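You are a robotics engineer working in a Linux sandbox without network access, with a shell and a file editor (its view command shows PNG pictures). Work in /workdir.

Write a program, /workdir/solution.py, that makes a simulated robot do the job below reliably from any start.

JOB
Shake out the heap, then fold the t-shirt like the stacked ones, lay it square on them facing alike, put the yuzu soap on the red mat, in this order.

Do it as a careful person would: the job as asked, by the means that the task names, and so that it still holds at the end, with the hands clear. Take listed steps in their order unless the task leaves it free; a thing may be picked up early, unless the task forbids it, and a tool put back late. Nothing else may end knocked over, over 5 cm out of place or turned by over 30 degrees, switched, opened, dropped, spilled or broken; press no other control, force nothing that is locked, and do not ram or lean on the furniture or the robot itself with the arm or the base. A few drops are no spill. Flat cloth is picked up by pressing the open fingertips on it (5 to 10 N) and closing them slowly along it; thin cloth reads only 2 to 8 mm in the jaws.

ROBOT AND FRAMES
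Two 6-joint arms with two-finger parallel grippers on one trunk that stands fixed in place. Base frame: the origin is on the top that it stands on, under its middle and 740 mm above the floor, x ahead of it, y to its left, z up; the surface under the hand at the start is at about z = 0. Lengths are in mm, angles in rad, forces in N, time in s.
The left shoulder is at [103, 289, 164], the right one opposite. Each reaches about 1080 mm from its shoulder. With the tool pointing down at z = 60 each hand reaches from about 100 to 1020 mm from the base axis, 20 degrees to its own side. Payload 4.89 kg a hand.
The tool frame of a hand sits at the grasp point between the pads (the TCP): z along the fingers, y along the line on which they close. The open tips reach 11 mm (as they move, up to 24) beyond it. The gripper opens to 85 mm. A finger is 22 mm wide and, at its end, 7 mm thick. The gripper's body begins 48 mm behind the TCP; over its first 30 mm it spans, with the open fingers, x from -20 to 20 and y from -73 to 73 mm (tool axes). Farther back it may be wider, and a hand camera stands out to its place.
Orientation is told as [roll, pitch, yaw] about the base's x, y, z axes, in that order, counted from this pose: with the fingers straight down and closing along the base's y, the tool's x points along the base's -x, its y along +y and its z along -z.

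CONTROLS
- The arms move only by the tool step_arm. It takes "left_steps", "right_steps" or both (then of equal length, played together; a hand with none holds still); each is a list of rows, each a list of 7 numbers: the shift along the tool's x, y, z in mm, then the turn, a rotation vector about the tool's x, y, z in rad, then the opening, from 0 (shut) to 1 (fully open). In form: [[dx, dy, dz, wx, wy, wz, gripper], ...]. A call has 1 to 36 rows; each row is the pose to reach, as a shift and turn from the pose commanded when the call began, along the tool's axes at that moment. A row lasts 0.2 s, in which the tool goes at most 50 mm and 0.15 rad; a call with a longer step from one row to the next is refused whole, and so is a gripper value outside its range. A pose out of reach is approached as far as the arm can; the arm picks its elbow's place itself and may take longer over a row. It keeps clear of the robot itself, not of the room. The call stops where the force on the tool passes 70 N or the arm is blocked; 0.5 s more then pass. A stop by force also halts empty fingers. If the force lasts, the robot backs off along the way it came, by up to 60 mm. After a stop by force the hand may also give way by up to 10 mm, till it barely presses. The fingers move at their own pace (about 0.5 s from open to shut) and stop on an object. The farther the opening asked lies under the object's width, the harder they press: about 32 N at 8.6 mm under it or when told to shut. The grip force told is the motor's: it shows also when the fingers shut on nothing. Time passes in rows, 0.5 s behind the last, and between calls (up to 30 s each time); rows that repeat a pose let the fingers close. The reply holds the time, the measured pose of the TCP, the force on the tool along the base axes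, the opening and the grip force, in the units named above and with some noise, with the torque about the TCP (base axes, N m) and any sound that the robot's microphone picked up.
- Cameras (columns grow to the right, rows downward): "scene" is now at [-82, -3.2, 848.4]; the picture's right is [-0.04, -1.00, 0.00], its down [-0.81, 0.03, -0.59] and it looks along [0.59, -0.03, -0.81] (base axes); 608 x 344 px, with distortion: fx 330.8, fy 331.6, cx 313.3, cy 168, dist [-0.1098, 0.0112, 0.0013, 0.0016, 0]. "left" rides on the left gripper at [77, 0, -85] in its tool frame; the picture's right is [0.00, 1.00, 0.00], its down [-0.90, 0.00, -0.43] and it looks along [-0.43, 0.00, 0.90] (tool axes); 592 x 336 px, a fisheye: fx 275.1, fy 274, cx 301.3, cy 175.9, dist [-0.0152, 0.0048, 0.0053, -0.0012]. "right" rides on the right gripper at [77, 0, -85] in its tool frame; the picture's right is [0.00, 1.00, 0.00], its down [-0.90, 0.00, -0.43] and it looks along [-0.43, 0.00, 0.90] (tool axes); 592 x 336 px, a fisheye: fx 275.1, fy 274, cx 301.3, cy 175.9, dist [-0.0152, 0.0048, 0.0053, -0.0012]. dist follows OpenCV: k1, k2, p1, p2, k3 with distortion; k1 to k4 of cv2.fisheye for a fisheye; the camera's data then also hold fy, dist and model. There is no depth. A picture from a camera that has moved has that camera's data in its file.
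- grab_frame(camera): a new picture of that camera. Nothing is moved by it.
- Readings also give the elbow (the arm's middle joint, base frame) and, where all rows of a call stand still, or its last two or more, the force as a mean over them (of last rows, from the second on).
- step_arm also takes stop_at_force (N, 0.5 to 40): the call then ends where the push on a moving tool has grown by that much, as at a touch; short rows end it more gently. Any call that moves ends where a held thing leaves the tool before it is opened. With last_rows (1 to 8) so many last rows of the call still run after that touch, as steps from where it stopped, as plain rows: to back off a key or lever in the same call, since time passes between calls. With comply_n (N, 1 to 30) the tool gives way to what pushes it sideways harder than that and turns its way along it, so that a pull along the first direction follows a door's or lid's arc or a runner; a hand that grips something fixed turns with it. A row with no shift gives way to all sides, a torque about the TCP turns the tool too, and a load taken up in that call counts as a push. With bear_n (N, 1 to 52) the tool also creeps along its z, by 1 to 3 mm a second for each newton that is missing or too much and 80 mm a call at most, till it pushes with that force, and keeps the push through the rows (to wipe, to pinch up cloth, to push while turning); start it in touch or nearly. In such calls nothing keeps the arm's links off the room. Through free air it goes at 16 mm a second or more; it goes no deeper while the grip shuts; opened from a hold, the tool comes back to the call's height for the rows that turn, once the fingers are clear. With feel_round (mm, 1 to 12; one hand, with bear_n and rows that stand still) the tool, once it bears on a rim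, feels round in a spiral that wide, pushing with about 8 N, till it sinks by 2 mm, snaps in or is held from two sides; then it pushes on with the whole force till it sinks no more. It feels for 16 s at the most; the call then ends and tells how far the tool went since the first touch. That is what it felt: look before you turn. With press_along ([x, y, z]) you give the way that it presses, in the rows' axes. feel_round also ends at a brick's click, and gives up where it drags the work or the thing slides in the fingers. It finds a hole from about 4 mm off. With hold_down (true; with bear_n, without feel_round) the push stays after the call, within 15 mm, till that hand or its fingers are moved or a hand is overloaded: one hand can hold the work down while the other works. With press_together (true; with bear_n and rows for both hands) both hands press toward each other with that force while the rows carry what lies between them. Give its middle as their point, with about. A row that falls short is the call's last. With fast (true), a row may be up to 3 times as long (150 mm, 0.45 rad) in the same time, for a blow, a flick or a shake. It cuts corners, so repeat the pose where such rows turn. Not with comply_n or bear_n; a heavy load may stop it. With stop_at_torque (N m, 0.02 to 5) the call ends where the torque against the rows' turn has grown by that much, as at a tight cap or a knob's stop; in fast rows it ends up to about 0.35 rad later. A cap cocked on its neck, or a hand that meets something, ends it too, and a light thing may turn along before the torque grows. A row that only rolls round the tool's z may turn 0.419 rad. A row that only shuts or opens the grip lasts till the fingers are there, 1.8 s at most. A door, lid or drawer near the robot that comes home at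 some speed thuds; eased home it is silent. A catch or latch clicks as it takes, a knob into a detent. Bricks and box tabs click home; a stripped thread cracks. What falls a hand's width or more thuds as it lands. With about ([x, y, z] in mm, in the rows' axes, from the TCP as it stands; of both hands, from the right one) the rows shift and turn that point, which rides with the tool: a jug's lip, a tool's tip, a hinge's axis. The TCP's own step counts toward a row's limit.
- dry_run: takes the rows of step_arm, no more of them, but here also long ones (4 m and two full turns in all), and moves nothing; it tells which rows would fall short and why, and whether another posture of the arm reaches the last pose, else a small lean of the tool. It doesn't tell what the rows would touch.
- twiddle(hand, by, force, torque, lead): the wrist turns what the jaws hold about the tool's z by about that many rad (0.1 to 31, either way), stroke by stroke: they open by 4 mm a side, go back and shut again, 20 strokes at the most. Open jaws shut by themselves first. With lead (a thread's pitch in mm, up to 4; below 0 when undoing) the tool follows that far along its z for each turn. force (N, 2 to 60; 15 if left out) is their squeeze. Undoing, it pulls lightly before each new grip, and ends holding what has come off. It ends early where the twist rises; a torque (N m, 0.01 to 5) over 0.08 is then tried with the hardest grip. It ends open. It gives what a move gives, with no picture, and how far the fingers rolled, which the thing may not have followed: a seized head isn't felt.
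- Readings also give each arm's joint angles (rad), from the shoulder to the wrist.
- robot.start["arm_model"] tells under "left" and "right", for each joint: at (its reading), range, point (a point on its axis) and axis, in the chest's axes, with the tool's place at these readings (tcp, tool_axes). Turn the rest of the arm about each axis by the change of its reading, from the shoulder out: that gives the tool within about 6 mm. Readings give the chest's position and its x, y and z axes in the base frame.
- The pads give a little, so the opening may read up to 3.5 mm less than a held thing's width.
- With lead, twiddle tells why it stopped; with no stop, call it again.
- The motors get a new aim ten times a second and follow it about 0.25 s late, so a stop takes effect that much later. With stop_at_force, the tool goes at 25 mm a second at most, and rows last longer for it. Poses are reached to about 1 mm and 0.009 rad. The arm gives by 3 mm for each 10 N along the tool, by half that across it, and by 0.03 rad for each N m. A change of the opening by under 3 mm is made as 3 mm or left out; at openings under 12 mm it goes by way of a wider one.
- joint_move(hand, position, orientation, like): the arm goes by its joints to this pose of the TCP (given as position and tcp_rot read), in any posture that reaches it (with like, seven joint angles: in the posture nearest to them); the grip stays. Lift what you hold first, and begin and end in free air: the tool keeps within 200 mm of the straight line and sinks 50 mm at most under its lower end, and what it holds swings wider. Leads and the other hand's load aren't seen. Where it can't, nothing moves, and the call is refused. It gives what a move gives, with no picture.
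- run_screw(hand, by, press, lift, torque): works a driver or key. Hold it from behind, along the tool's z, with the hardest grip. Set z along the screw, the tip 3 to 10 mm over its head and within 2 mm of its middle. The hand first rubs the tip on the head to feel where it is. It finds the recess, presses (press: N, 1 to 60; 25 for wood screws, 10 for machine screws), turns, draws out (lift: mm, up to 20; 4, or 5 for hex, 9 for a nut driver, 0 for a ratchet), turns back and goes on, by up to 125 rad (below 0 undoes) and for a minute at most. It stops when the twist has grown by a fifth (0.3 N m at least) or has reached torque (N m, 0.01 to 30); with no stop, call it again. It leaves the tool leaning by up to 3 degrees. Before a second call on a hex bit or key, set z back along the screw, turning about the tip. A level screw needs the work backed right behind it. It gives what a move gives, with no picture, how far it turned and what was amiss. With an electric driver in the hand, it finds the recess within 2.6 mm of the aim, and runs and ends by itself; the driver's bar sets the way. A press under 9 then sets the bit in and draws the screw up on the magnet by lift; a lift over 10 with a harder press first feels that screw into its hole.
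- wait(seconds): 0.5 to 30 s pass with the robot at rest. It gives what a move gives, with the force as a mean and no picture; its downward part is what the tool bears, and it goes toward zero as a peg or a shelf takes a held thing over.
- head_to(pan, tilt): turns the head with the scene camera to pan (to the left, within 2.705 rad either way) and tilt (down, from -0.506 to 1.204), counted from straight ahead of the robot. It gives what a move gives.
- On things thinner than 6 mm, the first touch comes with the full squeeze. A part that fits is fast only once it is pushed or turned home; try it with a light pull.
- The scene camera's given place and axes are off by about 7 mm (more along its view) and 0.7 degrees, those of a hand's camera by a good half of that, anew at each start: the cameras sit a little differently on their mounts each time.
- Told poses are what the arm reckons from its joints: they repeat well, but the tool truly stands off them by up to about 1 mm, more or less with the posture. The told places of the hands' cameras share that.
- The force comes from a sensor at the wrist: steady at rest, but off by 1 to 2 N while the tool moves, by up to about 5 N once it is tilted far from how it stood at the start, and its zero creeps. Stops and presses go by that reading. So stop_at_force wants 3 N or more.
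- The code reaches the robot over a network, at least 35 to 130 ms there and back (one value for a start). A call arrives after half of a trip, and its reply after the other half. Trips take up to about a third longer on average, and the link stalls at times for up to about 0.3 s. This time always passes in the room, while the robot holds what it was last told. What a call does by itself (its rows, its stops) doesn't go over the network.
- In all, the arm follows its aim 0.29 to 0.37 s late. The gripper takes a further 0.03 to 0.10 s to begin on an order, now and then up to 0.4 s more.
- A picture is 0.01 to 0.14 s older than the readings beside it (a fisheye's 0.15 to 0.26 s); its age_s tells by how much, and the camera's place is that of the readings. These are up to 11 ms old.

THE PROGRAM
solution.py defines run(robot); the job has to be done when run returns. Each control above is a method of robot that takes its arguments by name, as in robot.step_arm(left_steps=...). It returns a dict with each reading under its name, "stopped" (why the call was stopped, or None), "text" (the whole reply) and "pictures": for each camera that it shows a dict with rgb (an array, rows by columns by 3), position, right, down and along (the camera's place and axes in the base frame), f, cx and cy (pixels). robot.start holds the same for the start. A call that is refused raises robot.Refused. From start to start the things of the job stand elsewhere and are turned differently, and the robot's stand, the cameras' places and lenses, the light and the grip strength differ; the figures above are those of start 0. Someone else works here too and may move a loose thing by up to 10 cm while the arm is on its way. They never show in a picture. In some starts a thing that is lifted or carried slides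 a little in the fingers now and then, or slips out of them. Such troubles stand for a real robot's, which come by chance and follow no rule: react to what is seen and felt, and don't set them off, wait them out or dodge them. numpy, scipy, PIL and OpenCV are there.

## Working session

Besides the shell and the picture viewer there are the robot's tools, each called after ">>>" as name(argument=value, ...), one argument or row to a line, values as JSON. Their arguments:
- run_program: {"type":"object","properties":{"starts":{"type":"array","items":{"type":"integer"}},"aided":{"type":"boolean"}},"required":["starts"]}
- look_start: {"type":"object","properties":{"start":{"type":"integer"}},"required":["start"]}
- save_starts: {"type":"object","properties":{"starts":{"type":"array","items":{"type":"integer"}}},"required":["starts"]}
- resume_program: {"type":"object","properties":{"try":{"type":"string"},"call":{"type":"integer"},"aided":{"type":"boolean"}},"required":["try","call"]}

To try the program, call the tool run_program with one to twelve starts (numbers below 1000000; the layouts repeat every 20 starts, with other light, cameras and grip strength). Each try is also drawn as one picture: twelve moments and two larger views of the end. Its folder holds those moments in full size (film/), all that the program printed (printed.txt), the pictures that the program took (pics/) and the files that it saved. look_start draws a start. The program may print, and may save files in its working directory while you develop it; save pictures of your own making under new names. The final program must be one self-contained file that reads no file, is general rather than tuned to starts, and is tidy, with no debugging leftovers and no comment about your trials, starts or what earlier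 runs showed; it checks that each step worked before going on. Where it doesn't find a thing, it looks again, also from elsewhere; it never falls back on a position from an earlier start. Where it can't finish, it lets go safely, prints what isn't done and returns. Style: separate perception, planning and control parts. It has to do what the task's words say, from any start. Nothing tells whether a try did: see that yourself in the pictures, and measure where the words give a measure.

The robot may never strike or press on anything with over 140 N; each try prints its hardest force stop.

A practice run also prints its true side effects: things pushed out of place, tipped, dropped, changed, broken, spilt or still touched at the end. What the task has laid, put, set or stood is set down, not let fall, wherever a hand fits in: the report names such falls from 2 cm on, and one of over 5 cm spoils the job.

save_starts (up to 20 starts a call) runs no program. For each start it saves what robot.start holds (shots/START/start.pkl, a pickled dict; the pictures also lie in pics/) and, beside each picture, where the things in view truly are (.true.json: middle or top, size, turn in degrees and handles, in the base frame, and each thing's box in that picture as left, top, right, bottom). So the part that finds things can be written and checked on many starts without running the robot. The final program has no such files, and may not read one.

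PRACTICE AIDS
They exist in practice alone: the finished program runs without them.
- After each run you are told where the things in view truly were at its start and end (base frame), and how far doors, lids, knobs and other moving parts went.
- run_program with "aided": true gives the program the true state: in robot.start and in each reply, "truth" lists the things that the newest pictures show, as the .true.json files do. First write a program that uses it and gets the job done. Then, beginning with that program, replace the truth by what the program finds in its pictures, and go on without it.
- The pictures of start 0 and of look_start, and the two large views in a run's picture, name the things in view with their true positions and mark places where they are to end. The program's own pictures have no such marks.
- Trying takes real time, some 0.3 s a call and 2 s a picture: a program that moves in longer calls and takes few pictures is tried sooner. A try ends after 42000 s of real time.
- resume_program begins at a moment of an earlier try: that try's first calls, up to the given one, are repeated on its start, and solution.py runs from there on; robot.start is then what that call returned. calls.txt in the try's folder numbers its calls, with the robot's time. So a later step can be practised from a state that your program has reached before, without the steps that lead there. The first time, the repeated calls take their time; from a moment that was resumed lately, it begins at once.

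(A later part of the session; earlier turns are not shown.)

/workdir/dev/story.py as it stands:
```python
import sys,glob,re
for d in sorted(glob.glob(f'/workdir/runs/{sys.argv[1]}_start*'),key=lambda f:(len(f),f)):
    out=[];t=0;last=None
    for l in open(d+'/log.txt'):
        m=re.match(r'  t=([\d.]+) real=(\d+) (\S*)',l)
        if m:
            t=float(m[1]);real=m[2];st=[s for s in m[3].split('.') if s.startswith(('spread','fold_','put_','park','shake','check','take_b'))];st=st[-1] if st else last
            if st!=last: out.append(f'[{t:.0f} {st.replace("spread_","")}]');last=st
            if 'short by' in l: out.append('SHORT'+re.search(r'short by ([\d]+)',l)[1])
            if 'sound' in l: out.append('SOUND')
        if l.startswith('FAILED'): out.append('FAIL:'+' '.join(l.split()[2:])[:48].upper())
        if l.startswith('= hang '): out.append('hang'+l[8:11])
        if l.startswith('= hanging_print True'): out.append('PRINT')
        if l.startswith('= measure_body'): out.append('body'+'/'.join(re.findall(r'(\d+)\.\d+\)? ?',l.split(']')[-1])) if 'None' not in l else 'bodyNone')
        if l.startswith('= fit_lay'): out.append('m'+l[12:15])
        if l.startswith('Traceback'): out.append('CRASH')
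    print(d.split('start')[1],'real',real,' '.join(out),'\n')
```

>>> run_program(
  starts=[60,61,62,63,66,67,68,69,71,72,75,76],
)

```text
start 60: the program ran to its end; ended at 317 s after 201 calls; force stops 0; side effects: none; picture: runs/020_start60/film.png
truly, at the start (base frame, mm): blue t-shirt middle [463.0, 106.0, 37.0], its own corners (two of the hem, then the upper outer ends) [[469.0, 179.0, 3.0], [484.0, 94.0, 20.0], [361.0, 94.0, 1.0], [541.0, 158.0, 1.0]], the middle of its top edge [412.0, 15.0, 3.0], 16% lying open; yuzu soap middle [684.0, 380.0, 12.0], turned -116.0 degrees; red mat top [531.0, -524.0, 6.0], turned -71.0 degrees; folded blue t-shirt middle [465.0, -356.0, 36.0], turned -70.0 degrees
truly, at the end (base frame, mm): blue t-shirt middle [460.0, -367.0, 59.0], its own corners (two of the hem, then the upper outer ends) [[539.0, -291.0, 65.0], [592.0, -372.0, 66.0], [516.0, -414.0, 56.0], [463.0, -350.0, 57.0]], the middle of its top edge [547.0, -298.0, 66.0], 28% lying open; yuzu soap middle [531.0, -524.0, 19.0], turned -161.0 degrees; red mat top [531.0, -524.0, 6.0], turned -71.0 degrees; black guest tray middle [491.0, -408.0, 10.0], turned -71.0 degrees; folded blue t-shirt middle [465.0, -356.0, 36.0], turned -70.0 degrees; folded blue t-shirt middle [478.0, -357.0, 15.0], turned -72.0 degrees

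start 61: the program ran to its end; ended at 343 s after 229 calls; force stops 0; side effects: none; picture: runs/020_start61/film.png
truly, at the start (base frame, mm): blue t-shirt middle [423.0, 113.0, 35.0], its own corners (two of the hem, then the upper outer ends) [[361.0, 92.0, 1.0], [415.0, 136.0, 1.0], [527.0, 96.0, 2.0], [444.0, 73.0, 1.0]], the middle of its top edge [437.0, 91.0, 77.0], 17% lying open; yuzu soap middle [659.0, 415.0, 12.0], turned -69.0 degrees; red mat top [458.0, -517.0, 6.0], turned -85.0 degrees; folded blue t-shirt middle [434.0, -338.0, 36.0], turned -83.0 degrees; folded blue t-shirt middle [448.0, -338.0, 15.0], turned -86.0 degrees; black guest tray middle [446.0, -394.0, 10.0], turned -85.0 degrees
truly, at the end (base frame, mm): blue t-shirt middle [407.0, -347.0, 58.0], its own corners (two of the hem, then the upper outer ends) [[516.0, -282.0, 58.0], [528.0, -377.0, 61.0], [461.0, -384.0, 61.0], [441.0, -280.0, 56.0]], the middle of its top edge [516.0, -323.0, 55.0], 27% lying open; yuzu soap middle [453.0, -518.0, 19.0], turned -175.0 degrees; red mat top [458.0, -517.0, 6.0], turned -85.0 degrees; black guest tray middle [446.0, -394.0, 10.0], turned -85.0 degrees; folded blue t-shirt middle [434.0, -338.0, 36.0], turned -83.0 degrees; folded blue t-shirt middle [448.0, -338.0, 15.0], turned -86.0 degrees

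start 62: the program ran to its end; ended at 290 s after 192 calls; force stops 0; side effects: none; picture: runs/020_start62/film.png
truly, at the start (base frame, mm): blue t-shirt middle [440.0, 164.0, 37.0], its own corners (two of the hem, then the upper outer ends) [[442.0, 237.0, 3.0], [462.0, 152.0, 20.0], [340.0, 145.0, 1.0], [516.0, 220.0, 1.0]], the middle of its top edge [395.0, 70.0, 3.0], 16% lying open; yuzu soap middle [656.0, 444.0, 12.0], turned -86.0 degrees; red mat top [416.0, -522.0, 6.0], turned -108.0 degrees
truly, at the end (base frame, mm): blue t-shirt middle [459.0, -353.0, 59.0], its own corners (two of the hem, then the upper outer ends) [[585.0, -358.0, 58.0], [551.0, -419.0, 61.0], [471.0, -422.0, 57.0], [500.0, -310.0, 58.0]], the middle of its top edge [564.0, -394.0, 54.0], 27% lying open; yuzu soap middle [417.0, -525.0, 19.0], turned 162.0 degrees; red mat top [416.0, -522.0, 6.0], turned -108.0 degrees; black guest tray middle [454.0, -405.0, 10.0], turned -108.0 degrees; folded blue t-shirt middle [465.0, -348.0, 36.0], turned -107.0 degrees; folded blue t-shirt middle [472.0, -358.0, 15.0], turned -109.0 degrees

start 63: the program ran to its end; ended at 246 s after 170 calls; force stops 0; side effects: none; picture: runs/020_start63/film.png
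truly, at the start (base frame, mm): blue t-shirt middle [429.0, 141.0, 35.0], its own corners (two of the hem, then the upper outer ends) [[370.0, 113.0, 1.0], [419.0, 162.0, 1.0], [535.0, 134.0, 2.0], [455.0, 102.0, 1.0]], the middle of its top edge [445.0, 120.0, 77.0], 17% lying open; yuzu soap middle [532.0, 392.0, 12.0], turned -115.0 degrees; red mat top [516.0, -540.0, 6.0], turned -86.0 degrees; folded blue t-shirt middle [496.0, -361.0, 36.0], turned -85.0 degrees; folded blue t-shirt middle [508.0, -366.0, 15.0], turned -87.0 degrees; black guest tray middle [507.0, -417.0, 10.0], turned -86.0 degrees
truly, at the end (base frame, mm): blue t-shirt middle [479.0, -370.0, 59.0], its own corners (two of the hem, then the upper outer ends) [[597.0, -324.0, 61.0], [600.0, -419.0, 65.0], [476.0, -342.0, 60.0], [486.0, -401.0, 55.0]], the middle of its top edge [593.0, -339.0, 57.0], 28% lying open; yuzu soap middle [516.0, -540.0, 19.0], turned -176.0 degrees; red mat top [516.0, -540.0, 6.0], turned -86.0 degrees; black guest tray middle [508.0, -417.0, 10.0], turned -86.0 degrees; folded blue t-shirt middle [496.0, -361.0, 36.0], turned -85.0 degrees; folded blue t-shirt middle [508.0, -366.0, 15.0], turned -87.0 degrees

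start 66: the program ran to its end; ended at 255 s after 168 calls; force stops 0; side effects: none; picture: runs/020_start66/film.png
truly, at the start (base frame, mm): blue t-shirt middle [450.0, 167.0, 35.0], its own corners (two of the hem, then the upper outer ends) [[509.0, 195.0, 1.0], [461.0, 146.0, 1.0], [345.0, 174.0, 2.0], [424.0, 206.0, 1.0]], the middle of its top edge [434.0, 188.0, 77.0], 17% lying open; yuzu soap middle [560.0, 326.0, 12.0], turned -123.0 degrees; red mat top [504.0, -557.0, 6.0], turned -96.0 degrees; folded blue t-shirt middle [517.0, -377.0, 36.0], turned -95.0 degrees
truly, at the end (base frame, mm): blue t-shirt middle [505.0, -380.0, 61.0], its own corners (two of the hem, then the upper outer ends) [[622.0, -355.0, 53.0], [602.0, -450.0, 55.0], [526.0, -396.0, 67.0], [504.0, -391.0, 61.0]], the middle of its top edge [622.0, -397.0, 48.0], 27% lying open; yuzu soap middle [502.0, -558.0, 19.0], turned 173.0 degrees; red mat top [504.0, -557.0, 6.0], turned -96.0 degrees; black guest tray middle [518.0, -435.0, 10.0], turned -96.0 degrees; folded blue t-shirt middle [517.0, -377.0, 36.0], turned -95.0 degrees; folded blue t-shirt middle [526.0, -392.0, 15.0], turned -98.0 degrees

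start 67: the program ran to its end; ended at 236 s after 164 calls; force stops 0; side effects: none; picture: runs/020_start67/film.png
truly, at the start (base frame, mm): blue t-shirt middle [450.0, 121.0, 35.0], its own corners (two of the hem, then the upper outer ends) [[512.0, 140.0, 1.0], [457.0, 98.0, 1.0], [346.0, 143.0, 2.0], [430.0, 163.0, 1.0]], the middle of its top edge [437.0, 144.0, 77.0], 17% lying open; yuzu soap middle [569.0, 341.0, 12.0], turned -132.0 degrees; red mat top [441.0, -550.0, 6.0], turned -81.0 degrees; folded blue t-shirt middle [406.0, -374.0, 36.0], turned -80.0 degrees; folded blue t-shirt middle [420.0, -373.0, 15.0], turned -82.0 degrees; black guest tray middle [422.0, -429.0, 10.0], turned -81.0 degrees
truly, at the end (base frame, mm): blue t-shirt middle [388.0, -379.0, 61.0], its own corners (two of the hem, then the upper outer ends) [[494.0, -313.0, 57.0], [508.0, -389.0, 53.0], [386.0, -344.0, 51.0], [391.0, -418.0, 59.0]], the middle of its top edge [506.0, -349.0, 63.0], 27% lying open; yuzu soap middle [440.0, -549.0, 19.0], turned -171.0 degrees; red mat top [441.0, -550.0, 6.0], turned -81.0 degrees; black guest tray middle [422.0, -429.0, 10.0], turned -81.0 degrees; folded blue t-shirt middle [406.0, -374.0, 36.0], turned -80.0 degrees; folded blue t-shirt middle [420.0, -373.0, 15.0], turned -82.0 degrees

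start 68: the program ran to its end; ended at 248 s after 166 calls; force stops 0; side effects: none; picture: runs/020_start68/film.png
truly, at the start (base frame, mm): blue t-shirt middle [399.0, 155.0, 37.0], its own corners (two of the hem, then the upper outer ends) [[397.0, 82.0, 3.0], [377.0, 166.0, 20.0], [499.0, 174.0, 1.0], [324.0, 98.0, 1.0]], the middle of its top edge [444.0, 249.0, 3.0], 17% lying open; yuzu soap middle [619.0, 490.0, 12.0], turned -106.0 degrees; red mat top [544.0, -523.0, 6.0], turned -65.0 degrees
truly, at the end (base frame, mm): blue t-shirt middle [442.0, -376.0, 60.0], its own corners (two of the hem, then the upper outer ends) [[531.0, -283.0, 64.0], [573.0, -366.0, 56.0], [439.0, -367.0, 51.0], [445.0, -392.0, 68.0]], the middle of its top edge [544.0, -308.0, 57.0], 29% lying open; yuzu soap middle [546.0, -524.0, 19.0], turned -155.0 degrees; red mat top [544.0, -523.0, 6.0], turned -65.0 degrees; black guest tray middle [491.0, -412.0, 10.0], turned -65.0 degrees; folded blue t-shirt middle [460.0, -364.0, 36.0], turned -63.0 degrees; folded blue t-shirt middle [473.0, -365.0, 15.0], turned -66.0 degrees

start 69: the program ran to its end; ended at 276 s after 197 calls; force stops 0; side effects: none; picture: runs/020_start69/film.png
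truly, at the start (base frame, mm): blue t-shirt middle [439.0, 120.0, 37.0], its own corners (two of the hem, then the upper outer ends) [[432.0, 47.0, 3.0], [418.0, 133.0, 20.0], [540.0, 131.0, 1.0], [360.0, 69.0, 1.0]], the middle of its top edge [491.0, 211.0, 3.0], 17% lying open; yuzu soap middle [579.0, 465.0, 12.0], turned -81.0 degrees; red mat top [427.0, -553.0, 6.0], turned -105.0 degrees; folded blue t-shirt middle [466.0, -377.0, 36.0], turned -103.0 degrees; folded blue t-shirt middle [473.0, -393.0, 15.0], turned -106.0 degrees; black guest tray middle [458.0, -434.0, 10.0], turned -105.0 degrees
truly, at the end (base frame, mm): blue t-shirt middle [445.0, -380.0, 59.0], its own corners (two of the hem, then the upper outer ends) [[576.0, -369.0, 74.0], [560.0, -436.0, 57.0], [461.0, -348.0, 53.0], [454.0, -419.0, 66.0]], the middle of its top edge [551.0, -393.0, 63.0], 27% lying open; yuzu soap middle [427.0, -550.0, 19.0], turned 166.0 degrees; red mat top [427.0, -553.0, 6.0], turned -105.0 degrees; black guest tray middle [458.0, -434.0, 10.0], turned -105.0 degrees; folded blue t-shirt middle [466.0, -377.0, 36.0], turned -103.0 degrees; folded blue t-shirt middle [473.0, -393.0, 15.0], turned -106.0 degrees

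start 71: the program ran to its end; ended at 242 s after 167 calls; force stops 0; side effects: none; picture: runs/020_start71/film.png
truly, at the start (base frame, mm): blue t-shirt middle [384.0, 138.0, 35.0], its own corners (two of the hem, then the upper outer ends) [[326.0, 109.0, 1.0], [373.0, 160.0, 1.0], [490.0, 136.0, 2.0], [411.0, 101.0, 1.0]], the middle of its top edge [401.0, 118.0, 77.0], 17% lying open; yuzu soap middle [511.0, 541.0, 12.0], turned -98.0 degrees; red mat top [477.0, -473.0, 6.0], turned -89.0 degrees; folded blue t-shirt middle [467.0, -293.0, 36.0], turned -88.0 degrees; folded blue t-shirt middle [477.0, -303.0, 15.0], turned -91.0 degrees; black guest tray middle [475.0, -350.0, 10.0], turned -89.0 degrees
truly, at the end (base frame, mm): blue t-shirt middle [444.0, -296.0, 61.0], its own corners (two of the hem, then the upper outer ends) [[555.0, -285.0, 62.0], [552.0, -349.0, 53.0], [455.0, -280.0, 59.0], [488.0, -308.0, 51.0]], the middle of its top edge [557.0, -291.0, 63.0], 27% lying open; yuzu soap middle [475.0, -473.0, 19.0], turned 180.0 degrees; red mat top [477.0, -473.0, 6.0], turned -89.0 degrees; black guest tray middle [475.0, -350.0, 10.0], turned -89.0 degrees; folded blue t-shirt middle [467.0, -293.0, 36.0], turned -88.0 degrees; folded blue t-shirt middle [477.0, -303.0, 15.0], turned -91.0 degrees

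start 72: the program ran to its end; ended at 283 s after 187 calls; force stops 0; side effects: none; picture: runs/020_start72/film.png
truly, at the start (base frame, mm): blue t-shirt middle [431.0, 156.0, 37.0], its own corners (two of the hem, then the upper outer ends) [[429.0, 82.0, 3.0], [409.0, 167.0, 20.0], [531.0, 174.0, 1.0], [356.0, 98.0, 1.0]], the middle of its top edge [475.0, 250.0, 3.0], 17% lying open; yuzu soap middle [519.0, 498.0, 12.0], turned -82.0 degrees; red mat top [551.0, -467.0, 6.0], turned -74.0 degrees; folded blue t-shirt middle [493.0, -296.0, 36.0], turned -72.0 degrees; folded blue t-shirt middle [507.0, -294.0, 15.0], turned -75.0 degrees
truly, at the end (base frame, mm): blue t-shirt middle [466.0, -304.0, 58.0], its own corners (two of the hem, then the upper outer ends) [[573.0, -249.0, 60.0], [601.0, -319.0, 68.0], [462.0, -272.0, 51.0], [481.0, -308.0, 55.0]], the middle of its top edge [576.0, -273.0, 60.0], 28% lying open; yuzu soap middle [549.0, -467.0, 19.0], turned -164.0 degrees; red mat top [551.0, -467.0, 6.0], turned -74.0 degrees; black guest tray middle [516.0, -349.0, 10.0], turned -74.0 degrees; folded blue t-shirt middle [493.0, -296.0, 36.0], turned -72.0 degrees; folded blue t-shirt middle [507.0, -294.0, 15.0], turned -75.0 degrees

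start 75: the program ran to its end; ended at 494 s after 316 calls; force stops 0; side effects: none; picture: runs/020_start75/film.png
truly, at the start (base frame, mm): blue t-shirt middle [436.0, 109.0, 35.0], its own corners (two of the hem, then the upper outer ends) [[375.0, 86.0, 1.0], [427.0, 132.0, 1.0], [541.0, 95.0, 2.0], [459.0, 69.0, 1.0]], the middle of its top edge [451.0, 87.0, 77.0], 17% lying open; yuzu soap middle [564.0, 309.0, 12.0], turned -111.0 degrees; red mat top [495.0, -503.0, 6.0], turned -96.0 degrees; folded blue t-shirt middle [506.0, -323.0, 36.0], turned -94.0 degrees; folded blue t-shirt middle [514.0, -334.0, 15.0], turned -97.0 degrees; black guest tray middle [507.0, -381.0, 10.0], turned -96.0 degrees
truly, at the end (base frame, mm): blue t-shirt middle [492.0, -335.0, 59.0], its own corners (two of the hem, then the upper outer ends) [[617.0, -299.0, 63.0], [601.0, -380.0, 57.0], [520.0, -285.0, 57.0], [509.0, -388.0, 59.0]], the middle of its top edge [604.0, -318.0, 64.0], 27% lying open; yuzu soap middle [497.0, -505.0, 19.0], turned 174.0 degrees; red mat top [495.0, -503.0, 6.0], turned -96.0 degrees; black guest tray middle [507.0, -381.0, 10.0], turned -96.0 degrees; folded blue t-shirt middle [506.0, -323.0, 36.0], turned -94.0 degrees; folded blue t-shirt middle [515.0, -334.0, 15.0], turned -97.0 degrees

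start 76: the program ran to its end; ended at 297 s after 194 calls; force stops 0; side effects: none; picture: runs/020_start76/film.png
truly, at the start (base frame, mm): blue t-shirt middle [451.0, 122.0, 37.0], its own corners (two of the hem, then the upper outer ends) [[457.0, 195.0, 3.0], [472.0, 110.0, 20.0], [350.0, 109.0, 1.0], [529.0, 175.0, 1.0]], the middle of its top edge [401.0, 31.0, 3.0], 16% lying open; yuzu soap middle [613.0, 391.0, 12.0], turned -84.0 degrees; red mat top [520.0, -523.0, 6.0], turned -70.0 degrees; folded blue t-shirt middle [452.0, -355.0, 36.0], turned -69.0 degrees; folded blue t-shirt middle [465.0, -356.0, 15.0], turned -72.0 degrees
truly, at the end (base frame, mm): blue t-shirt middle [440.0, -369.0, 59.0], its own corners (two of the hem, then the upper outer ends) [[536.0, -282.0, 79.0], [583.0, -383.0, 76.0], [461.0, -407.0, 51.0], [445.0, -342.0, 67.0]], the middle of its top edge [524.0, -302.0, 58.0], 28% lying open; yuzu soap middle [518.0, -527.0, 19.0], turned -161.0 degrees; red mat top [520.0, -523.0, 6.0], turned -70.0 degrees; black guest tray middle [478.0, -407.0, 10.0], turned -70.0 degrees; folded blue t-shirt middle [452.0, -355.0, 36.0], turned -69.0 degrees; folded blue t-shirt middle [465.0, -356.0, 15.0], turned -72.0 degrees
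```

```bash
cd /workdir; cp -r dev/src dev/old/src020; cp solution.py dev/old/solution020.py; python3 dev/story.py 020; cat dev/pile2.py; python3 dev/pile2.py 020 /tmp/pile020.png
```

```text
60 real 4890 [9 park_soap] [37 shake_out] [40 across] hang528 [93 further] m.92 [96 across] hang549 [135 further] m.97 [139 by_sleeves] hang520 [161 further] m.96 [164 by_hem] hang333 PRINT hang334 [213 fold_sides] body472/342/5 [217 fold_side] [231 fold_sides] [234 fold_side] [246 fold_in_half] body479/207/12 [269 put_on_stack] body251/212/7 [294 check_pile] [296 put_soap_on_mat] 

61 real 5157 [7 park_soap] FAIL:STOPPED IN ROW 5 (LEFT HAND): THE HELD THING LEF FAIL:STOPPED IN ROW 6 (LEFT HAND): THE HELD THING LEF [57 shake_out] [59 across] hang537 [111 further] m.94 [113 across] hang459 [149 further] m.94 [152 by_sleeves] hang522 [175 further] m.96 [178 by_hem] hang342 PRINT hang342 [226 fold_sides] body464/345/5 [229 fold_side] [242 fold_sides] [245 fold_side] [259 fold_in_half] body476/202/15 [296 put_on_stack] body253/202/4 [322 check_pile] [324 put_soap_on_mat] 

62 real 4790 [7 park_soap] [32 shake_out] [35 across] hang500 [97 further] m.92 [99 across] hang521 [138 further] m.97 [140 by_hem] hang331 PRINT hang330 [194 fold_sides] body469/350/5 [197 fold_side] [208 fold_sides] [211 fold_side] [223 fold_in_half] body481/205/12 [244 put_on_stack] body252/205/10 [268 check_pile] [271 put_soap_on_mat] 

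63 real 3833 [7 park_soap] [37 shake_out] [39 across] hang545 [91 further] m.97 [95 by_sleeves] hang520 [117 further] m.97 [120 by_hem] hang340 [142 fold_sides] body478/350/5 [144 fold_side] [158 fold_sides] [161 fold_side] [176 fold_in_half] body481/202/10 [198 put_on_stack] body250/210/7 [224 check_pile] [226 put_soap_on_mat] 

66 real 3960 [7 park_soap] [35 shake_out] [38 across] hang533 [96 further] m.94 [99 by_sleeves] hang485 [123 further] m.95 [126 by_hem] hang336 [148 fold_sides] body462/335/2 [151 fold_side] [164 fold_sides] [167 fold_side] [182 fold_in_half] body467/210/7 [208 put_on_stack] body249/212/7 [232 check_pile] [235 put_soap_on_mat] 

67 real 3540 [7 park_soap] [34 shake_out] [37 across] hang557 [88 further] m.97 [92 by_sleeves] hang514 [114 further] m.96 [116 by_hem] hang341 [139 fold_sides] body480/345/2 [142 fold_side] [154 fold_sides] [156 fold_side] [168 fold_in_half] body484/197/12 [190 put_on_stack] body254/207/5 [214 check_pile] [216 put_soap_on_mat] 

68 real 4035 [8 park_soap] [35 shake_out] [38 across] hang507 [91 further] m.92 [94 by_sleeves] hang492 [118 further] m.96 [122 by_hem] hang334 [144 fold_sides] body472/345/4 [146 fold_side] [162 fold_sides] [164 fold_side] [177 fold_in_half] body472/205/20 [199 put_on_stack] body250/215/5 [224 check_pile] [226 put_soap_on_mat] 

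69 real 3795 [7 park_soap] FAIL:THE JAWS DID NOT CLOSE ON THE SOAP FAIL:STOPPED IN ROW 8 (LEFT HAND): THE HELD THING LEF [80 shake_out] [83 across] hang483 [140 further] m.95 [143 by_hem] hang332 [173 fold_sides] body484/347/2 [176 fold_side] [190 fold_sides] [193 fold_side] [208 fold_in_half] body491/202/12 [227 put_on_stack] body252/210/9 [252 check_pile] [255 put_soap_on_mat] 

71 real 3662 [7 park_soap] [33 shake_out] [36 across] hang551 [86 further] m.97 [90 by_sleeves] hang492 [114 further] m.97 [117 by_hem] hang338 [143 fold_sides] body480/340/2 [146 fold_side] [158 fold_sides] [160 fold_side] [175 fold_in_half] body480/195/10 [195 put_on_stack] body252/205/2 [218 check_pile] [221 put_soap_on_mat] 

72 real 4802 [6 park_soap] [32 shake_out] [34 across] hang464 [88 further] m.80 [91 across] hang572 [130 further] m.97 [133 by_sleeves] hang519 [155 further] m.96 [158 by_hem] hang329 [181 fold_sides] body475/345/2 [184 fold_side] [197 fold_sides] [200 fold_side] [215 fold_in_half] body485/205/7 [236 put_on_stack] body249/212/7 [261 check_pile] [264 put_soap_on_mat] 

75 real 7028 [7 park_soap] [34 shake_out] [37 across] hang452 [95 further] m.95 [98 by_hem] hang333 [120 fold_sides] body487/337/7 [122 fold_side] [134 fold_sides] [137 fold_side] [150 fold_in_half] body489/210/7 [173 put_on_stack] body251/215/5 [198 check_pile] [201 take_back] FAIL:THE SHIRT DID NOT LIE SQUARE ON THE STACK [205 put_down] [217 shake_out] [219 across] FAIL:THE SHIRT DOES NOT HANG OUT [239 put_down] [251 shake_out] [254 across] hang475 [303 further] m.92 [306 across] hang556 [343 further] m.97 [346 by_sleeves] hang527 [369 further] m.96 [372 by_hem] hang333 [394 fold_sides] body485/352/7 [396 fold_side] [410 fold_sides] [413 fold_side] [426 fold_in_half] body487/197/10 [448 put_on_stack] body251/207/5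 [472 check_pile] [474 put_soap_on_mat] 

76 real 4899 [7 park_soap] [37 shake_out] [40 across] hang516 [95 further] m.93 [98 across] hang500 [136 further] m.96 [138 by_hem] hang336 PRINT hang337 [186 fold_sides] body476/350/2 [189 fold_side] [208 fold_sides] [211 fold_side] [224 fold_in_half] body484/200/19 [245 put_on_stack] body248/207/5 [271 check_pile] [274 put_soap_on_mat] 

"""pile2.py run out: plan views of the stack before and the pile after, with the true box of the top shirt"""
from tl import *
ims=[];labs=[]
for f in files(sys.argv[1]+'_start*/*check_pile.look_at_stack_right'):
    d=load(f);T=d['truth'];t=T.get('blue t-shirt');s=T.get('folded blue t-shirt3')
    S=Box(*d['stack']);B=Box(np.array(s['centre'][:2]),heading(np.radians(s['yaw']+90)),244,215) if s else Box(S.point(3,4),S.axis,244,215)
    g=Grid(S.centre-330,S.centre+330,1.5);v=View(d['pic'],g,g.lifted(62),d['links2']);r=find_stack(v,S.centre)
    c=v.cloths()[0];L=B.local(g.points[c])
    print(name(f)[:8],'stack',B.local(S.centre),round(S.length),round(S.width),'pile along',np.percentile(L[:,0],[0,2,98,100]).round(),'across',np.percentile(L[:,1],[0,2,98,100]).round(),r and ('box',round(r[0].length),round(r[0].width),round(np.degrees(wrap(angle_of(r[0].axis)-angle_of(B.axis)))),'fill',round(g.area(c)/r[0].length/r[0].width,2),'print',B.local(r[1]).round().tolist()))
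    if t and 'corners' in t: print('          corners seen',*[L[np.argmax(L@w)].round() for w in((1,1),(-1,1),(-1,-1),(1,-1))],'true',*[(lambda C:C[np.argmax(C@w)].round())(B.local(np.array(t['corners'])[:,:2])) for w in((1,1),(-1,1),(-1,-1),(1,-1))],'z',t['centre'][2],t['top_z'],'own',*B.local(np.array(t['own_corners']+[t['neck']])[:,:2]).round())
    G2=Grid((-165,-155),(165,155),1.);P=B.centre+G2.points[...,:1]*B.axis+G2.points[...,1:]*left_of(B.axis)
    px=project(d['pic'],np.dstack([P,np.full(G2.shape,62.)])).astype(np.float32);im=cv2.remap(d['pic']['rgb'],px[...,0],px[...,1],cv2.INTER_LINEAR)[::-1,::-1,::-1].copy()
    U=Box(vec(0,0),AHEAD,244,215);poly(im,U.corners(),(0,255,0),G2);poly(im,U.corners(15),(0,255,255),G2)
    ims.append(im);labs.append(name(f)[:8])
mont(ims,sys.argv[2],5,1,labs)
60/d082_ stack [-3. -4.] 239 217 pile along [-136. -120.  107.  123.] across [-130. -114.   91.  104.] ('box', 237, 217, 8, 'fill', np.float64(0.96), 'print', [-38.0, -2.0])
61/d088_ stack [-3. -4.] 238 217 pile along [-141. -135.   93.  104.] across [-118. -109.   90.   98.] ('box', 245, 214, 1, 'fill', np.float64(0.94), 'print', [-55.0, -6.0])
62/d078_ stack [-3. -4.] 239 217 pile along [-119. -111.  112.  135.] across [-113. -103.   91.   98.] ('box', 253, 211, -1, 'fill', np.float64(0.87), 'print', [-21.0, -9.0])
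63/d069_ stack [-3. -4.] 238 217 pile along [-130. -120.  101.  112.] across [-122. -111.   90.  100.] ('box', 241, 216, 3, 'fill', np.float64(0.93), 'print', [-46.0, 0.0])
66/d067_ stack [-3. -4.] 240 217 pile along [-119. -111.  102.  118.] across [-120. -113.  102.  112.] ('box', 235, 232, -1, 'fill', np.float64(0.9), 'print', [-30.0, -4.0])
67/d067_ stack [-3. -4.] 238 217 pile along [-131. -121.   98.  109.] across [-115. -106.   97.  105.] ('box', 235, 222, 3, 'fill', np.float64(0.93), 'print', [-50.0, -3.0])
68/d067_ stack [-3. -4.] 240 220 pile along [-136. -126.   98.  110.] across [-123. -111.   99.  109.] ('box', 240, 223, 3, 'fill', np.float64(0.95), 'print', [-52.0, 0.0])
69/d078_ stack [-3. -4.] 239 216 pile along [-134. -123.  103.  116.] across [-125. -112.   93.  104.] ('box', 248, 219, 5, 'fill', np.float64(0.91), 'print', [-70.0, -12.0])
71/d067_ stack [-3. -4.] 240 217 pile along [-132. -125.   94.  103.] across [-114. -107.   97.  106.] ('box', 237, 218, -1, 'fill', np.float64(0.93), 'print', [-55.0, 4.0])
72/d072_ stack [-3. -4.] 239 217 pile along [-139. -132.   95.  103.] across [-112. -106.  101.  109.] ('box', 241, 220, -1, 'fill', np.float64(0.95), 'print', [-64.0, 6.0])
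75/d063_ stack [-3. -4.] 238 217 pile along [-124. -115.  109.  120.] across [-133. -116.   91.   99.] ('box', 241, 224, 5, 'fill', np.float64(0.92), 'print', [-45.0, -4.0])
75/d131_ stack [-3. -4.] 239 216 pile along [-132. -122.  104.  112.] across [-123. -111.   89.   97.] ('box', 238, 213, 3, 'fill', np.float64(0.96), 'print', [-48.0, -16.0])
76/d080_ stack [-3. -4.] 240 219 pile along [-135. -125.  106.  118.] across [-121. -112.   89.   99.] ('box', 251, 215, 3, 'fill', np.float64(0.93), 'print', [-54.0, 2.0])
```

View /tmp/pile020.png

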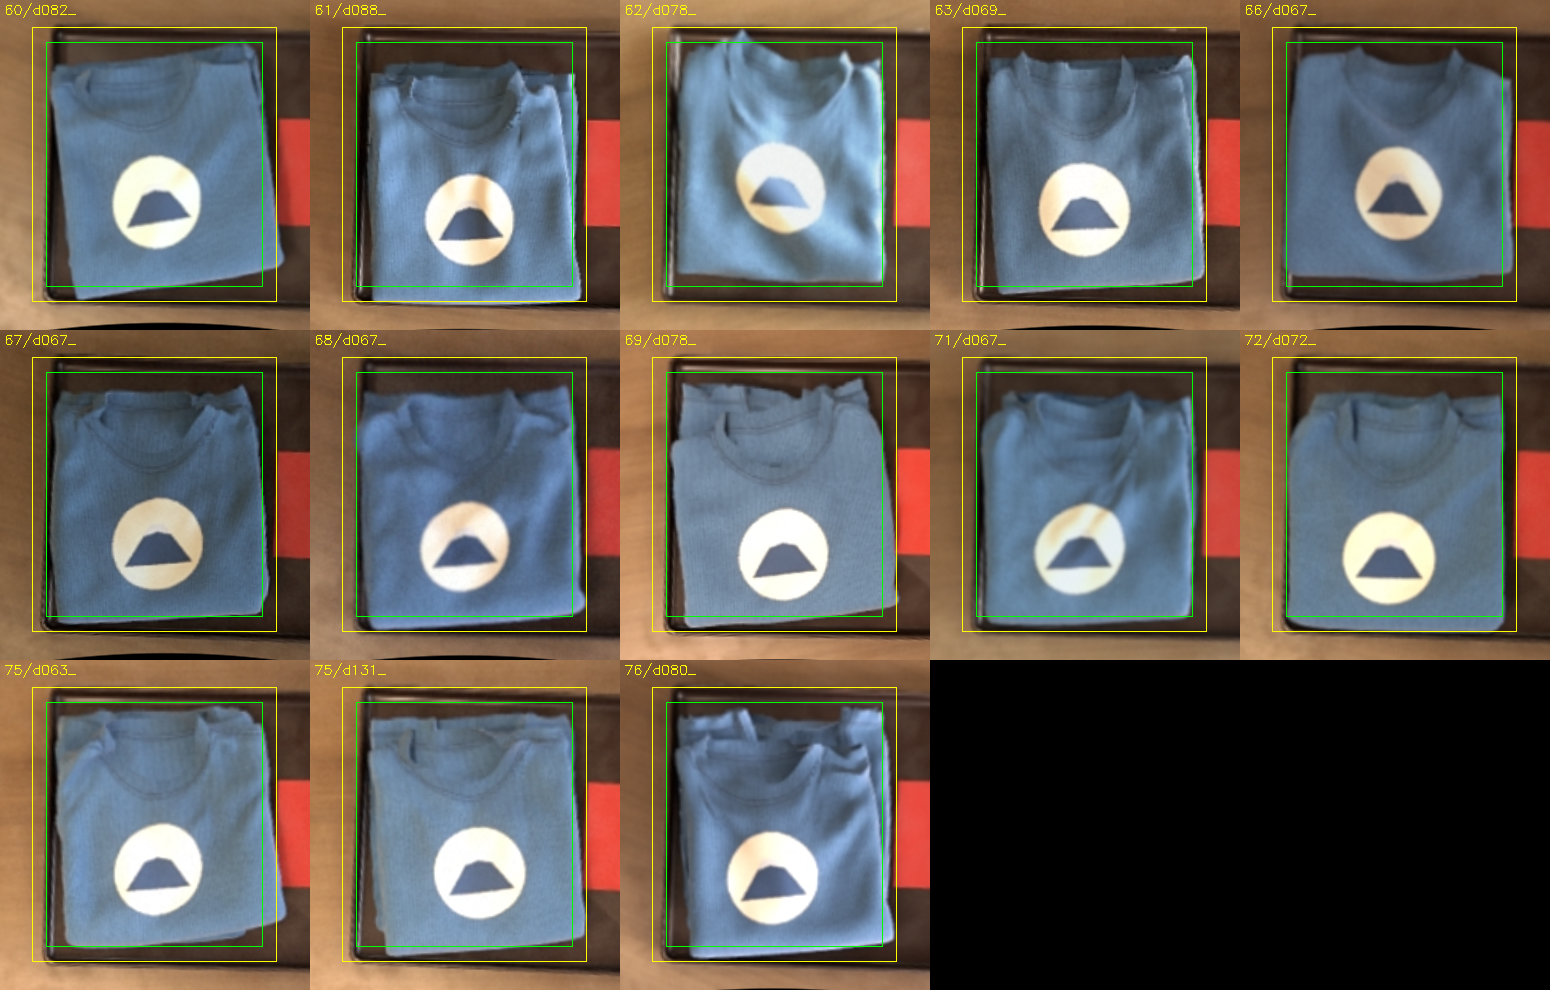

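View /workdir/runs/020_start61/film.png

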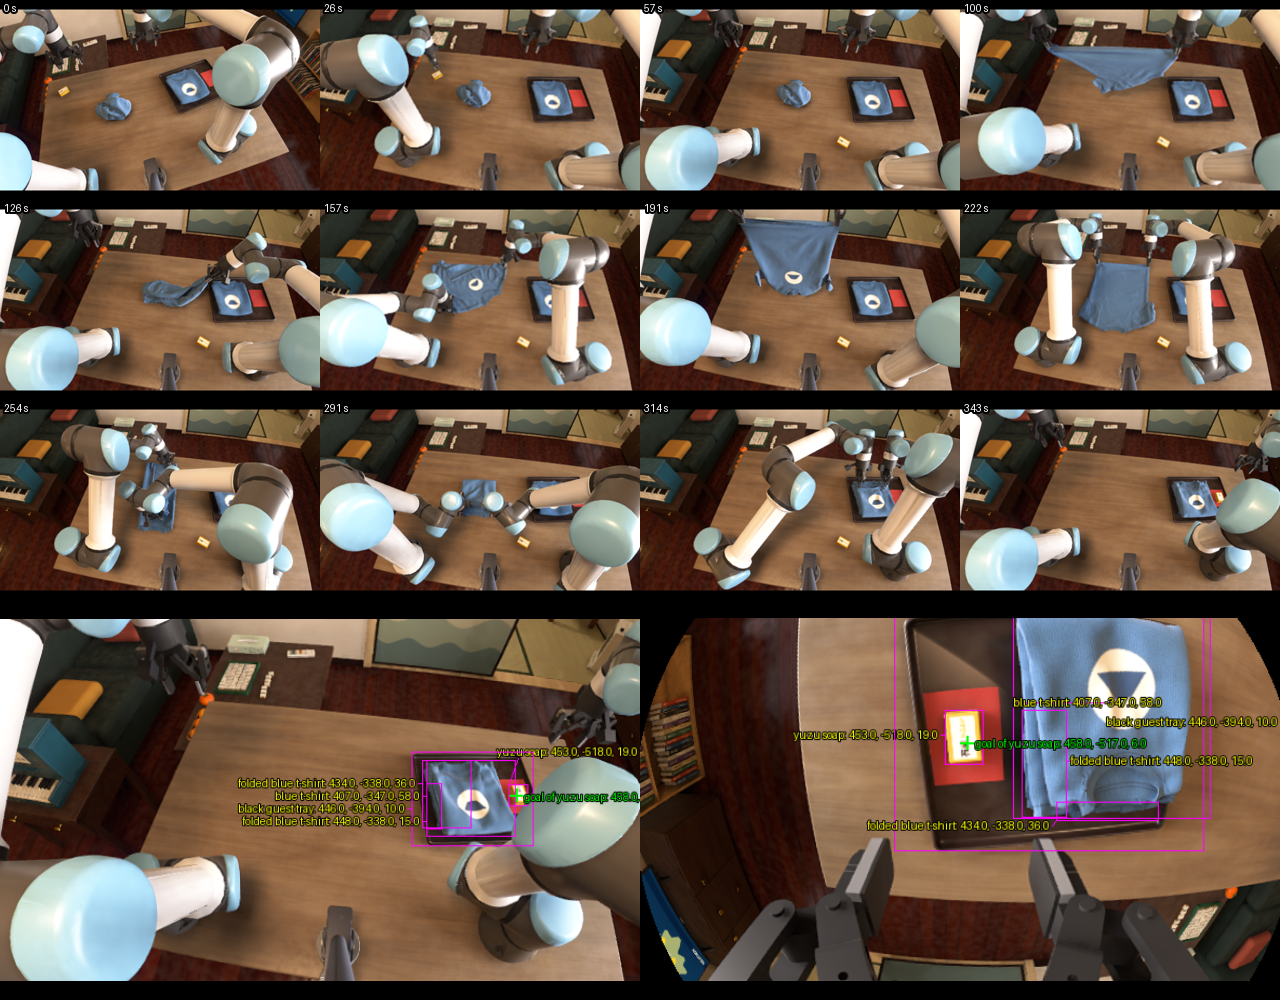

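```bash
cd /workdir; ls runs/020_start69 | grep -v '^d0[0-5]' | head -50; cat dev/tl.py; cat dev/pv.py
```

```text
calls.txt
d060_fold_in_half.pinch_left.pkl
d061_fold_in_half.pinch_right.pkl
d062_fold_in_half+held_left.pkl
d063_fold_in_half+held_right.pkl
d064_fold_in_half.let_go+down_scene.pkl
d065_fold_in_half.let_go+down_left.pkl
d066_fold_in_half.let_go+down_right.pkl
d067_put_on_stack.look_at_stack_right.pkl
d068_put_on_stack.look_at_shirt_scene.pkl
d069_put_on_stack.lift_packet.pinch_left.pkl
d070_put_on_stack.lift_packet.pinch_right.pkl
d071_put_on_stack.lift_packet+held_left.pkl
d072_put_on_stack.lift_packet+held_right.pkl
d073_put_on_stack.lift_packet_left.pkl
d074_put_on_stack.lift_packet_right.pkl
d075_put_on_stack.let_go+down_scene.pkl
d076_put_on_stack.let_go+down_left.pkl
d077_put_on_stack.let_go+down_right.pkl
d078_check_pile.look_at_stack_right.pkl
d079_put_soap_on_mat.move_soap.search_soap_right.pkl
d080_put_soap_on_mat.move_soap.mat_right.pkl
d081_put_soap_on_mat.move_soap.take_soap_right.pkl
d082_put_soap_on_mat.move_soap.take_soap_right.pkl
d083_put_soap_on_mat.move_soap.search_soap_right.pkl
d084_put_soap_on_mat.move_soap.mat_right.pkl
d085_+end_scene.pkl
d086_+end_right.pkl
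film
film.png
log.txt
pics
printed.txt
solution.py
import glob,pickle,json,sys
exec(open('/workdir/dev/src/a_base.py').read()+open('/workdir/dev/src/b_see.py').read())
from mont import mont
np.set_printoptions(precision=1,suppress=True,linewidth=200)
load=lambda f:pickle.load(open(f,'rb'))
files=lambda p:sorted(glob.glob('/workdir/runs/'+p+'.pkl'),key=lambda f:(len(f.split('/')[-2]),f))
name=lambda f:f.split('_start')[1][:-4]
def cloth_of(d):
    v=View(d['pic'],TABLE,TABLE.lifted(CLOTH_Z),links_of(d));y=TABLE.points[...,1];x=TABLE.points[...,0]
    r=[c for c in v.cloths((x<830)&(x>110)&(y<560)) if TABLE.points[c][:,1].mean()>-200]
    return v,(r or v.cloths((y>-200)&(x>110)))[0]
G=Grid((130,-250),(830,550),2.)
def canvas(d,G=G):
    px=project(d['pic'],G.lifted(CLOTH_Z)).astype(np.float32);return cv2.remap(d['pic']['rgb'],px[...,0],px[...,1],cv2.INTER_LINEAR)[::-1,::-1,::-1].copy()
def uv(p,G=G): return tuple(np.round((np.array(G.shape)-1-(p-G.low)/G.cell)[::-1]).astype(int).tolist())
def dot(im,p,c,r=3,G=G): cv2.circle(im,uv(p,G),r,c,1)
def line(im,p,q,c,G=G): cv2.line(im,uv(p,G),uv(q,G),c,1)
def poly(im,P,c,G=G): [line(im,p,q,c,G) for p,q in zip(P,np.roll(P,1,0))]
def links_of(d): return d['links2'] if 'links2' in d else [(a,b,68.) for c in d.get('links',[]) for a,b in zip(c,c[1:])]
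"""pv.py out cols scale [plan:x0:y0:x1:y1:cell[:z]] patterns...  montage of pickled pictures"""
import sys,glob,pickle,cv2,numpy as np,re
sys.path.insert(0,'/workdir/dev')
from mont import mont
exec(open('/workdir/dev/src/a_base.py').read())
def load(f): return pickle.load(open(f,'rb'))
def show(f,plan=None,z=5,marks=True):
    d=load(f);p=d['pic'];t=d['truth'].get('blue t-shirt') if d.get('truth') else None
    K=np.array(t['own_corners']+[t['neck']],float) if t and marks and 'own_corners' in t else []
    if plan is None:
        im=p['rgb'][...,::-1].copy();uv=project(p,K) if len(K) else []
    else:
        px=project(p,plan.lifted(z)).astype(np.float32);im=cv2.remap(p['rgb'],px[...,0],px[...,1],cv2.INTER_LINEAR)[::-1,::-1,::-1].copy()
        uv=(np.array(plan.shape)-1-(K[:,:2]-plan.low)/plan.cell)[:,::-1] if len(K) else []
    for k,q in enumerate(uv):
        if abs(q).max()<900: cv2.circle(im,tuple(np.round(q).astype(int).tolist()),3,[(0,0,255),(0,255,0),(255,0,255),(0,255,255),(255,255,255)][k],1)
    return im
def label(f):
    a,b=f.split('/')[-2:];b=b[:-4].replace('look_at_shirt','L').replace('spread_','').replace('_scene','').replace('shake_out.','')
    return a.split('start')[-1]+'/'+b[1:]
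if __name__=='__main__':
    out,cols,scale,*pats=sys.argv[1:];plan=None;z=5
    if pats[0].startswith('plan'):
        v=[float(q) for q in pats[0].split(':')[1:]] or [150,-250,800,500,1.5];plan=Grid(v[:2],v[2:4],v[4]);pats=pats[1:];z=(v+[5])[5]
    fs=[f for p in pats for f in sorted(glob.glob(('/workdir/runs/' if p[0]!='/' else '')+p+'.pkl'),key=lambda f:(len(f.split('/')[-2]),f))]
    mont([show(f,plan,z) for f in fs],out,int(cols),float(scale),[label(f) for f in fs])
```

```bash
cd /workdir; grep -n "fold_in_half" runs/020_start69/log.txt | head -1; awk '/fold_in_half/{f=1} f' runs/020_start69/log.txt | grep -v "^PIC" | head -70 | cut -c1-230; grep -B12 -A8 "did not close" runs/020_start69/log.txt | cut -c1-220
```

```text
204:  t=207.9 real=2309 fold_in_half.look_at_shirt l:[400. 339. 423.] F[-0.  0.  0.] w30.4 g0 r:[ 401. -130.  423.] F[-0.  0. -1.] w30.4 g0 
  t=207.9 real=2309 fold_in_half.look_at_shirt l:[400. 339. 423.] F[-0.  0.  0.] w30.4 g0 r:[ 401. -130.  423.] F[-0.  0. -1.] w30.4 g0 
= measure_body (([454.87  90.56] [-1.   -0.03] 491.89 202.63) 12.49)
= end_pinches {l:([669.54 170.55] [1.   0.03] [-0.03  1.  ] 38.00) r:([669.57  19.5 ] [1.   0.03] [ 0.03 -1.  ] 38.00)}
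  t=210.6 real=2314 fold_in_half.pinch l:[699. 173. 110.] F[0. 1. 1.] w56.4 g0 r:[698.  21. 109.] F[-0.  0. -0.] w56.8 g0 
= refit [669.54 170.55] -> [-15.94 -11.93]
= refit [669.57  19.5 ] -> [-15.95  -4.27]
  t=212.5 real=2329 fold_in_half.pinch l:[683. 159.  24.] F[-0.  1.  8.] w57.5 g2 r:[684.  16.  24.] F[-1. -1.  8.] w57.5 g2 
= tip_height 4.28
= tip_height 4.38
  t=215.5 real=2390 fold_in_half.pinch l:[662. 159.  26.] F[2. 1. 4.] w4.3 g20 r:[663.  16.  27.] F[ 3. -0.  5.] w4.3 g20 
  t=221.9 real=2640 fold_in_half l:[319. 149.  44.] F[-1. -1. -0.] w4.1 g20 r:[327.   5.  45.] F[-2.  1.  0.] w4.3 g20 
  t=224.3 real=2735 fold_in_half.let_go l:[284. 148. 152.] F[-0.  1. -0.] w30.0 g0 r:[292.   5. 153.] F[-0. -0. -1.] w30.0 g0 
  t=227.2 real=2743 put_on_stack.look_at_stack l:[399. 340. 423.] F[-1.  1. -0.] w30.0 g0 r:[ 464. -376.  400.] F[-0.  0. -0.] w85.3 g0 
= find_mat ([ 425.14 -551.07] [ 0.97 -0.24] 123.33 93.13)
= find_stack (([ 463.69 -375.89] [ 0.97 -0.24] 238.55 216.31) [ 432.81 -361.32])
  t=229.0 real=2748 put_on_stack.look_at_shirt l:[400. 340. 423.] F[-0.  1. -0.] w30.0 g0 r:[ 399. -130.  424.] F[-0. -0.  0.] w30.4 g0 
= measure_body (([416.2   87.69] [-1.   -0.04] 252.78 210.13) 9.99)
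= end_pinches {l:([352.42 168.34] [-1.   -0.04] [-0.04  1.  ] 55.00) r:([369.97   1.92] [-1.   -0.04] [ 0.04 -1.  ] 55.00)}
  t=231.7 real=2756 put_on_stack.lift_packet.pinch l:[315. 166. 105.] F[ 1. -0.  0.] w73.6 g0 r:[332.   0. 104.] F[-0. -0.  0.] w72.8 g0 
= refit [352.42 168.34] -> [ -4.09 -10.43]
= refit [369.97   1.92] -> [-3.99 -5.82]
  t=234.3 real=2849 put_on_stack.lift_packet.pinch l:[313. 157.  20.] F[ 2.  2. 11.] w76.9 g5 r:[330.  -5.  21.] F[ 2. -0. 11.] w76.4 g5 
= tip_height 5.11
= tip_height 6.21
  t=237.7 real=3072 put_on_stack.lift_packet.pinch l:[339. 158.  30.] F[-3. -0.  4.] w7.6 g19 r:[357.  -4.  32.] F[-4.  1.  6.] w9.2 g20 
  t=239.4 real=3192 put_on_stack.lift_packet l:[407. 160. 109.] F[-1. -1. -1.] w7.1 g18 r:[424.  -2. 111.] F[-2.  1. -1.] w8.4 g17 
  t=246.2 real=3582 put_on_stack l:[ 530. -311.   82.] F[-4.  4. 11.] w7.6 g19 r:[ 513. -470.   80.] F[-1.  0.  4.] w8.8 g19 
  t=248.9 real=3676 put_on_stack.let_go l:[ 592. -320.  190.] F[ 0. -2. -2.] w29.5 g0 r:[ 564. -484.  187.] F[-0. -0. -0.] w30.4 g0 
  t=252.3 real=3680 check_pile.look_at_stack l:[403. 338. 422.] F[ 1.  0. -0.] w29.5 g0 r:[ 463. -376.  397.] F[ 0.  0. -0.] w85.3 g0 
= find_mat ([ 425.88 -550.38] [ 0.97 -0.24] 122.60 92.77)
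= find_stack (([ 461.82 -378.91] [ 0.99 -0.15] 248.17 218.51) [ 396.74 -368.05])
  t=254.8 real=3686 put_soap_on_mat.move_soap.search_soap l:[403. 338. 422.] F[ 1.  0. -1.] w29.5 g0 r:[ 160. -170.  273.] F[-0.  0.  0.] w75.2 g0 
= find_soap ([ 161.16 -167.5 ] [0.48 0.88] 56.98 41.30)
= find_mat None
  t=257.4 real=3694 put_soap_on_mat.move_soap.take_soap l:[403. 338. 422.] F[ 1.  0. -0.] w29.5 g0 r:[ 161. -167.  125.] F[ 0. -0.  0.] w75.2 g0 
= find_soap None
  t=258.9 real=3699 put_soap_on_mat.move_soap.take_soap l:[403. 338. 422.] F[ 1.  0. -1.] w29.5 g0 r:[ 161. -168.   69.] F[-0. -0.  0.] w75.2 g0 
= find_soap None
  t=259.9 real=3702 put_soap_on_mat.move_soap.take_soap l:[403. 338. 422.] F[ 1.  0. -0.] w29.5 g0 r:[ 161. -167.   56.] F[-1. -0.  0.] w75.2 g0 
  t=261.8 real=3707 put_soap_on_mat.move_soap.take_soap l:[403. 338. 422.] F[ 1.  0. -1.] w29.5 g0 r:[ 161. -167.   28.] F[-0. -0.  0.] w75.2 g0 
  t=263.8 real=3713 put_soap_on_mat.move_soap.take_soap l:[403. 338. 422.] F[ 1.  0. -0.] w29.5 g0 r:[ 161. -167.   28.] F[-0. -0.  0.] w37.9 g19 
  t=268.4 real=3757 put_soap_on_mat.move_soap l:[403. 338. 422.] F[ 1.  0. -0.] w29.5 g0 r:[ 427. -549.   65.] F[ 0. -0. -0.] w37.9 g19 
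  t=270.6 real=3763 put_soap_on_mat.move_soap l:[403. 338. 422.] F[ 1.  0. -0.] w29.5 g0 r:[ 427. -549.   35.] F[-0. -0.  1.] w37.9 g18 stopped in row 1 (right hand): the force on the tool changed by as much as was asked; the comm
  t=272.4 real=3785 put_soap_on_mat.move_soap l:[403. 338. 422.] F[ 1.  0. -0.] w29.5 g0 r:[ 426. -549.  117.] F[-0. -0. -0.] w65.2 g0 
  t=274.1 real=3789 put_soap_on_mat.move_soap.search_soap l:[403. 338. 422.] F[ 1.  0. -0.] w29.5 g0 r:[ 426. -550.  274.] F[-0. -0. -0.] w75.2 g0 
= find_soap ([ 428.19 -548.47] [ 0.97 -0.24] 61.48 40.02)
= find_mat ([ 427.26 -551.84] [ 0.97 -0.25] 121.39 92.38)
  t=276.0 real=3795 withdraw l:[401. 340. 418.] F[ 0.  0. -0.] w60.8 g0 r:[ 427. -550.  279.] F[-1.  0. -0.] w60.1 g0 
TRUTH {}
PIC d009_park_soap.move_soap.take_soap_left
= find_soap ([683.66 586.82] [1. 0.] 63.00 42.00)
  t=16.0 real=27 park_soap.move_soap.take_soap l:[683. 588.  69.] F[-1.  0.  0.] w75.6 g0 r:[ 399. -129.  422.] F[ 0. -0.  0.] w30.4 g0 
PIC d010_park_soap.move_soap.take_soap_left
= find_soap ([579.34 459.27] [ 0.18 -0.98] 61.28 39.35)
  t=18.6 real=31 park_soap.move_soap.take_soap l:[580. 459.  69.] F[-0.  0.  0.] w75.6 g0 r:[ 399. -129.  422.] F[-0.  0. -0.] w30.4 g0 
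PIC d011_park_soap.move_soap.take_soap_left
= find_soap ([682.88 583.58] [ 1.   -0.05] 62.92 42.02)
  t=21.5 real=35 park_soap.move_soap.take_soap l:[682. 584.  56.] F[ 0. -0.  0.] w75.6 g0 r:[ 399. -129.  422.] F[-0. -0.  0.] w30.4 g0 
  t=23.4 real=37 park_soap.move_soap.take_soap l:[682. 584.  28.] F[1. 0. 0.] w75.6 g0 r:[ 399. -129.  422.] F[ 0. -0. -0.] w30.4 g0 
  t=25.0 real=39 park_soap.move_soap.take_soap l:[682. 584.  28.] F[1. 0. 0.] w32.8 g0 r:[ 399. -129.  422.] F[-0.  0. -0.] w30.4 g0 
  t=26.1 real=40 park_soap.move_soap.take_soap l:[683. 584.  30.] F[0. 0. 0.] w18.8 g0 r:[ 399. -129.  422.] F[-0.  0.  0.] w30.4 g0 
FAILED park_soap.move_soap.take_soap the jaws did not close on the soap
  t=27.9 real=42 park_soap.move_soap l:[683. 584. 117.] F[-0.  0.  0.] w64.8 g0 r:[ 399. -129.  422.] F[-0.  0.  0.] w30.4 g0 
  t=29.7 real=44 park_soap.move_soap.search_soap l:[683. 583. 274.] F[-0.  0.  0.] w75.6 g0 r:[ 399. -129.  422.] F[-0.  0.  0.] w30.4 g0 
PIC d012_park_soap.move_soap.search_soap_left
= find_soap ([582.36 463.71] [ 0.16 -0.99] 57.95 37.98)
  t=32.4 real=48 park_soap.move_soap.take_soap l:[582. 464. 124.] F[0. 0. 1.] w75.6 g0 r:[ 399. -129.  422.] F[-0.  0. -0.] w30.4 g0 
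PIC d013_park_soap.move_soap.take_soap_left
= find_soap ([584.31 453.26] [ 0.15 -0.99] 44.82 33.30)
  t=33.9 real=50 park_soap.move_soap.take_soap l:[584. 454.  70.] F[0. 1. 1.] w75.6 g0 r:[ 399. -129.  422.] F[-0. -0.  0.] w30.4 g0 
```

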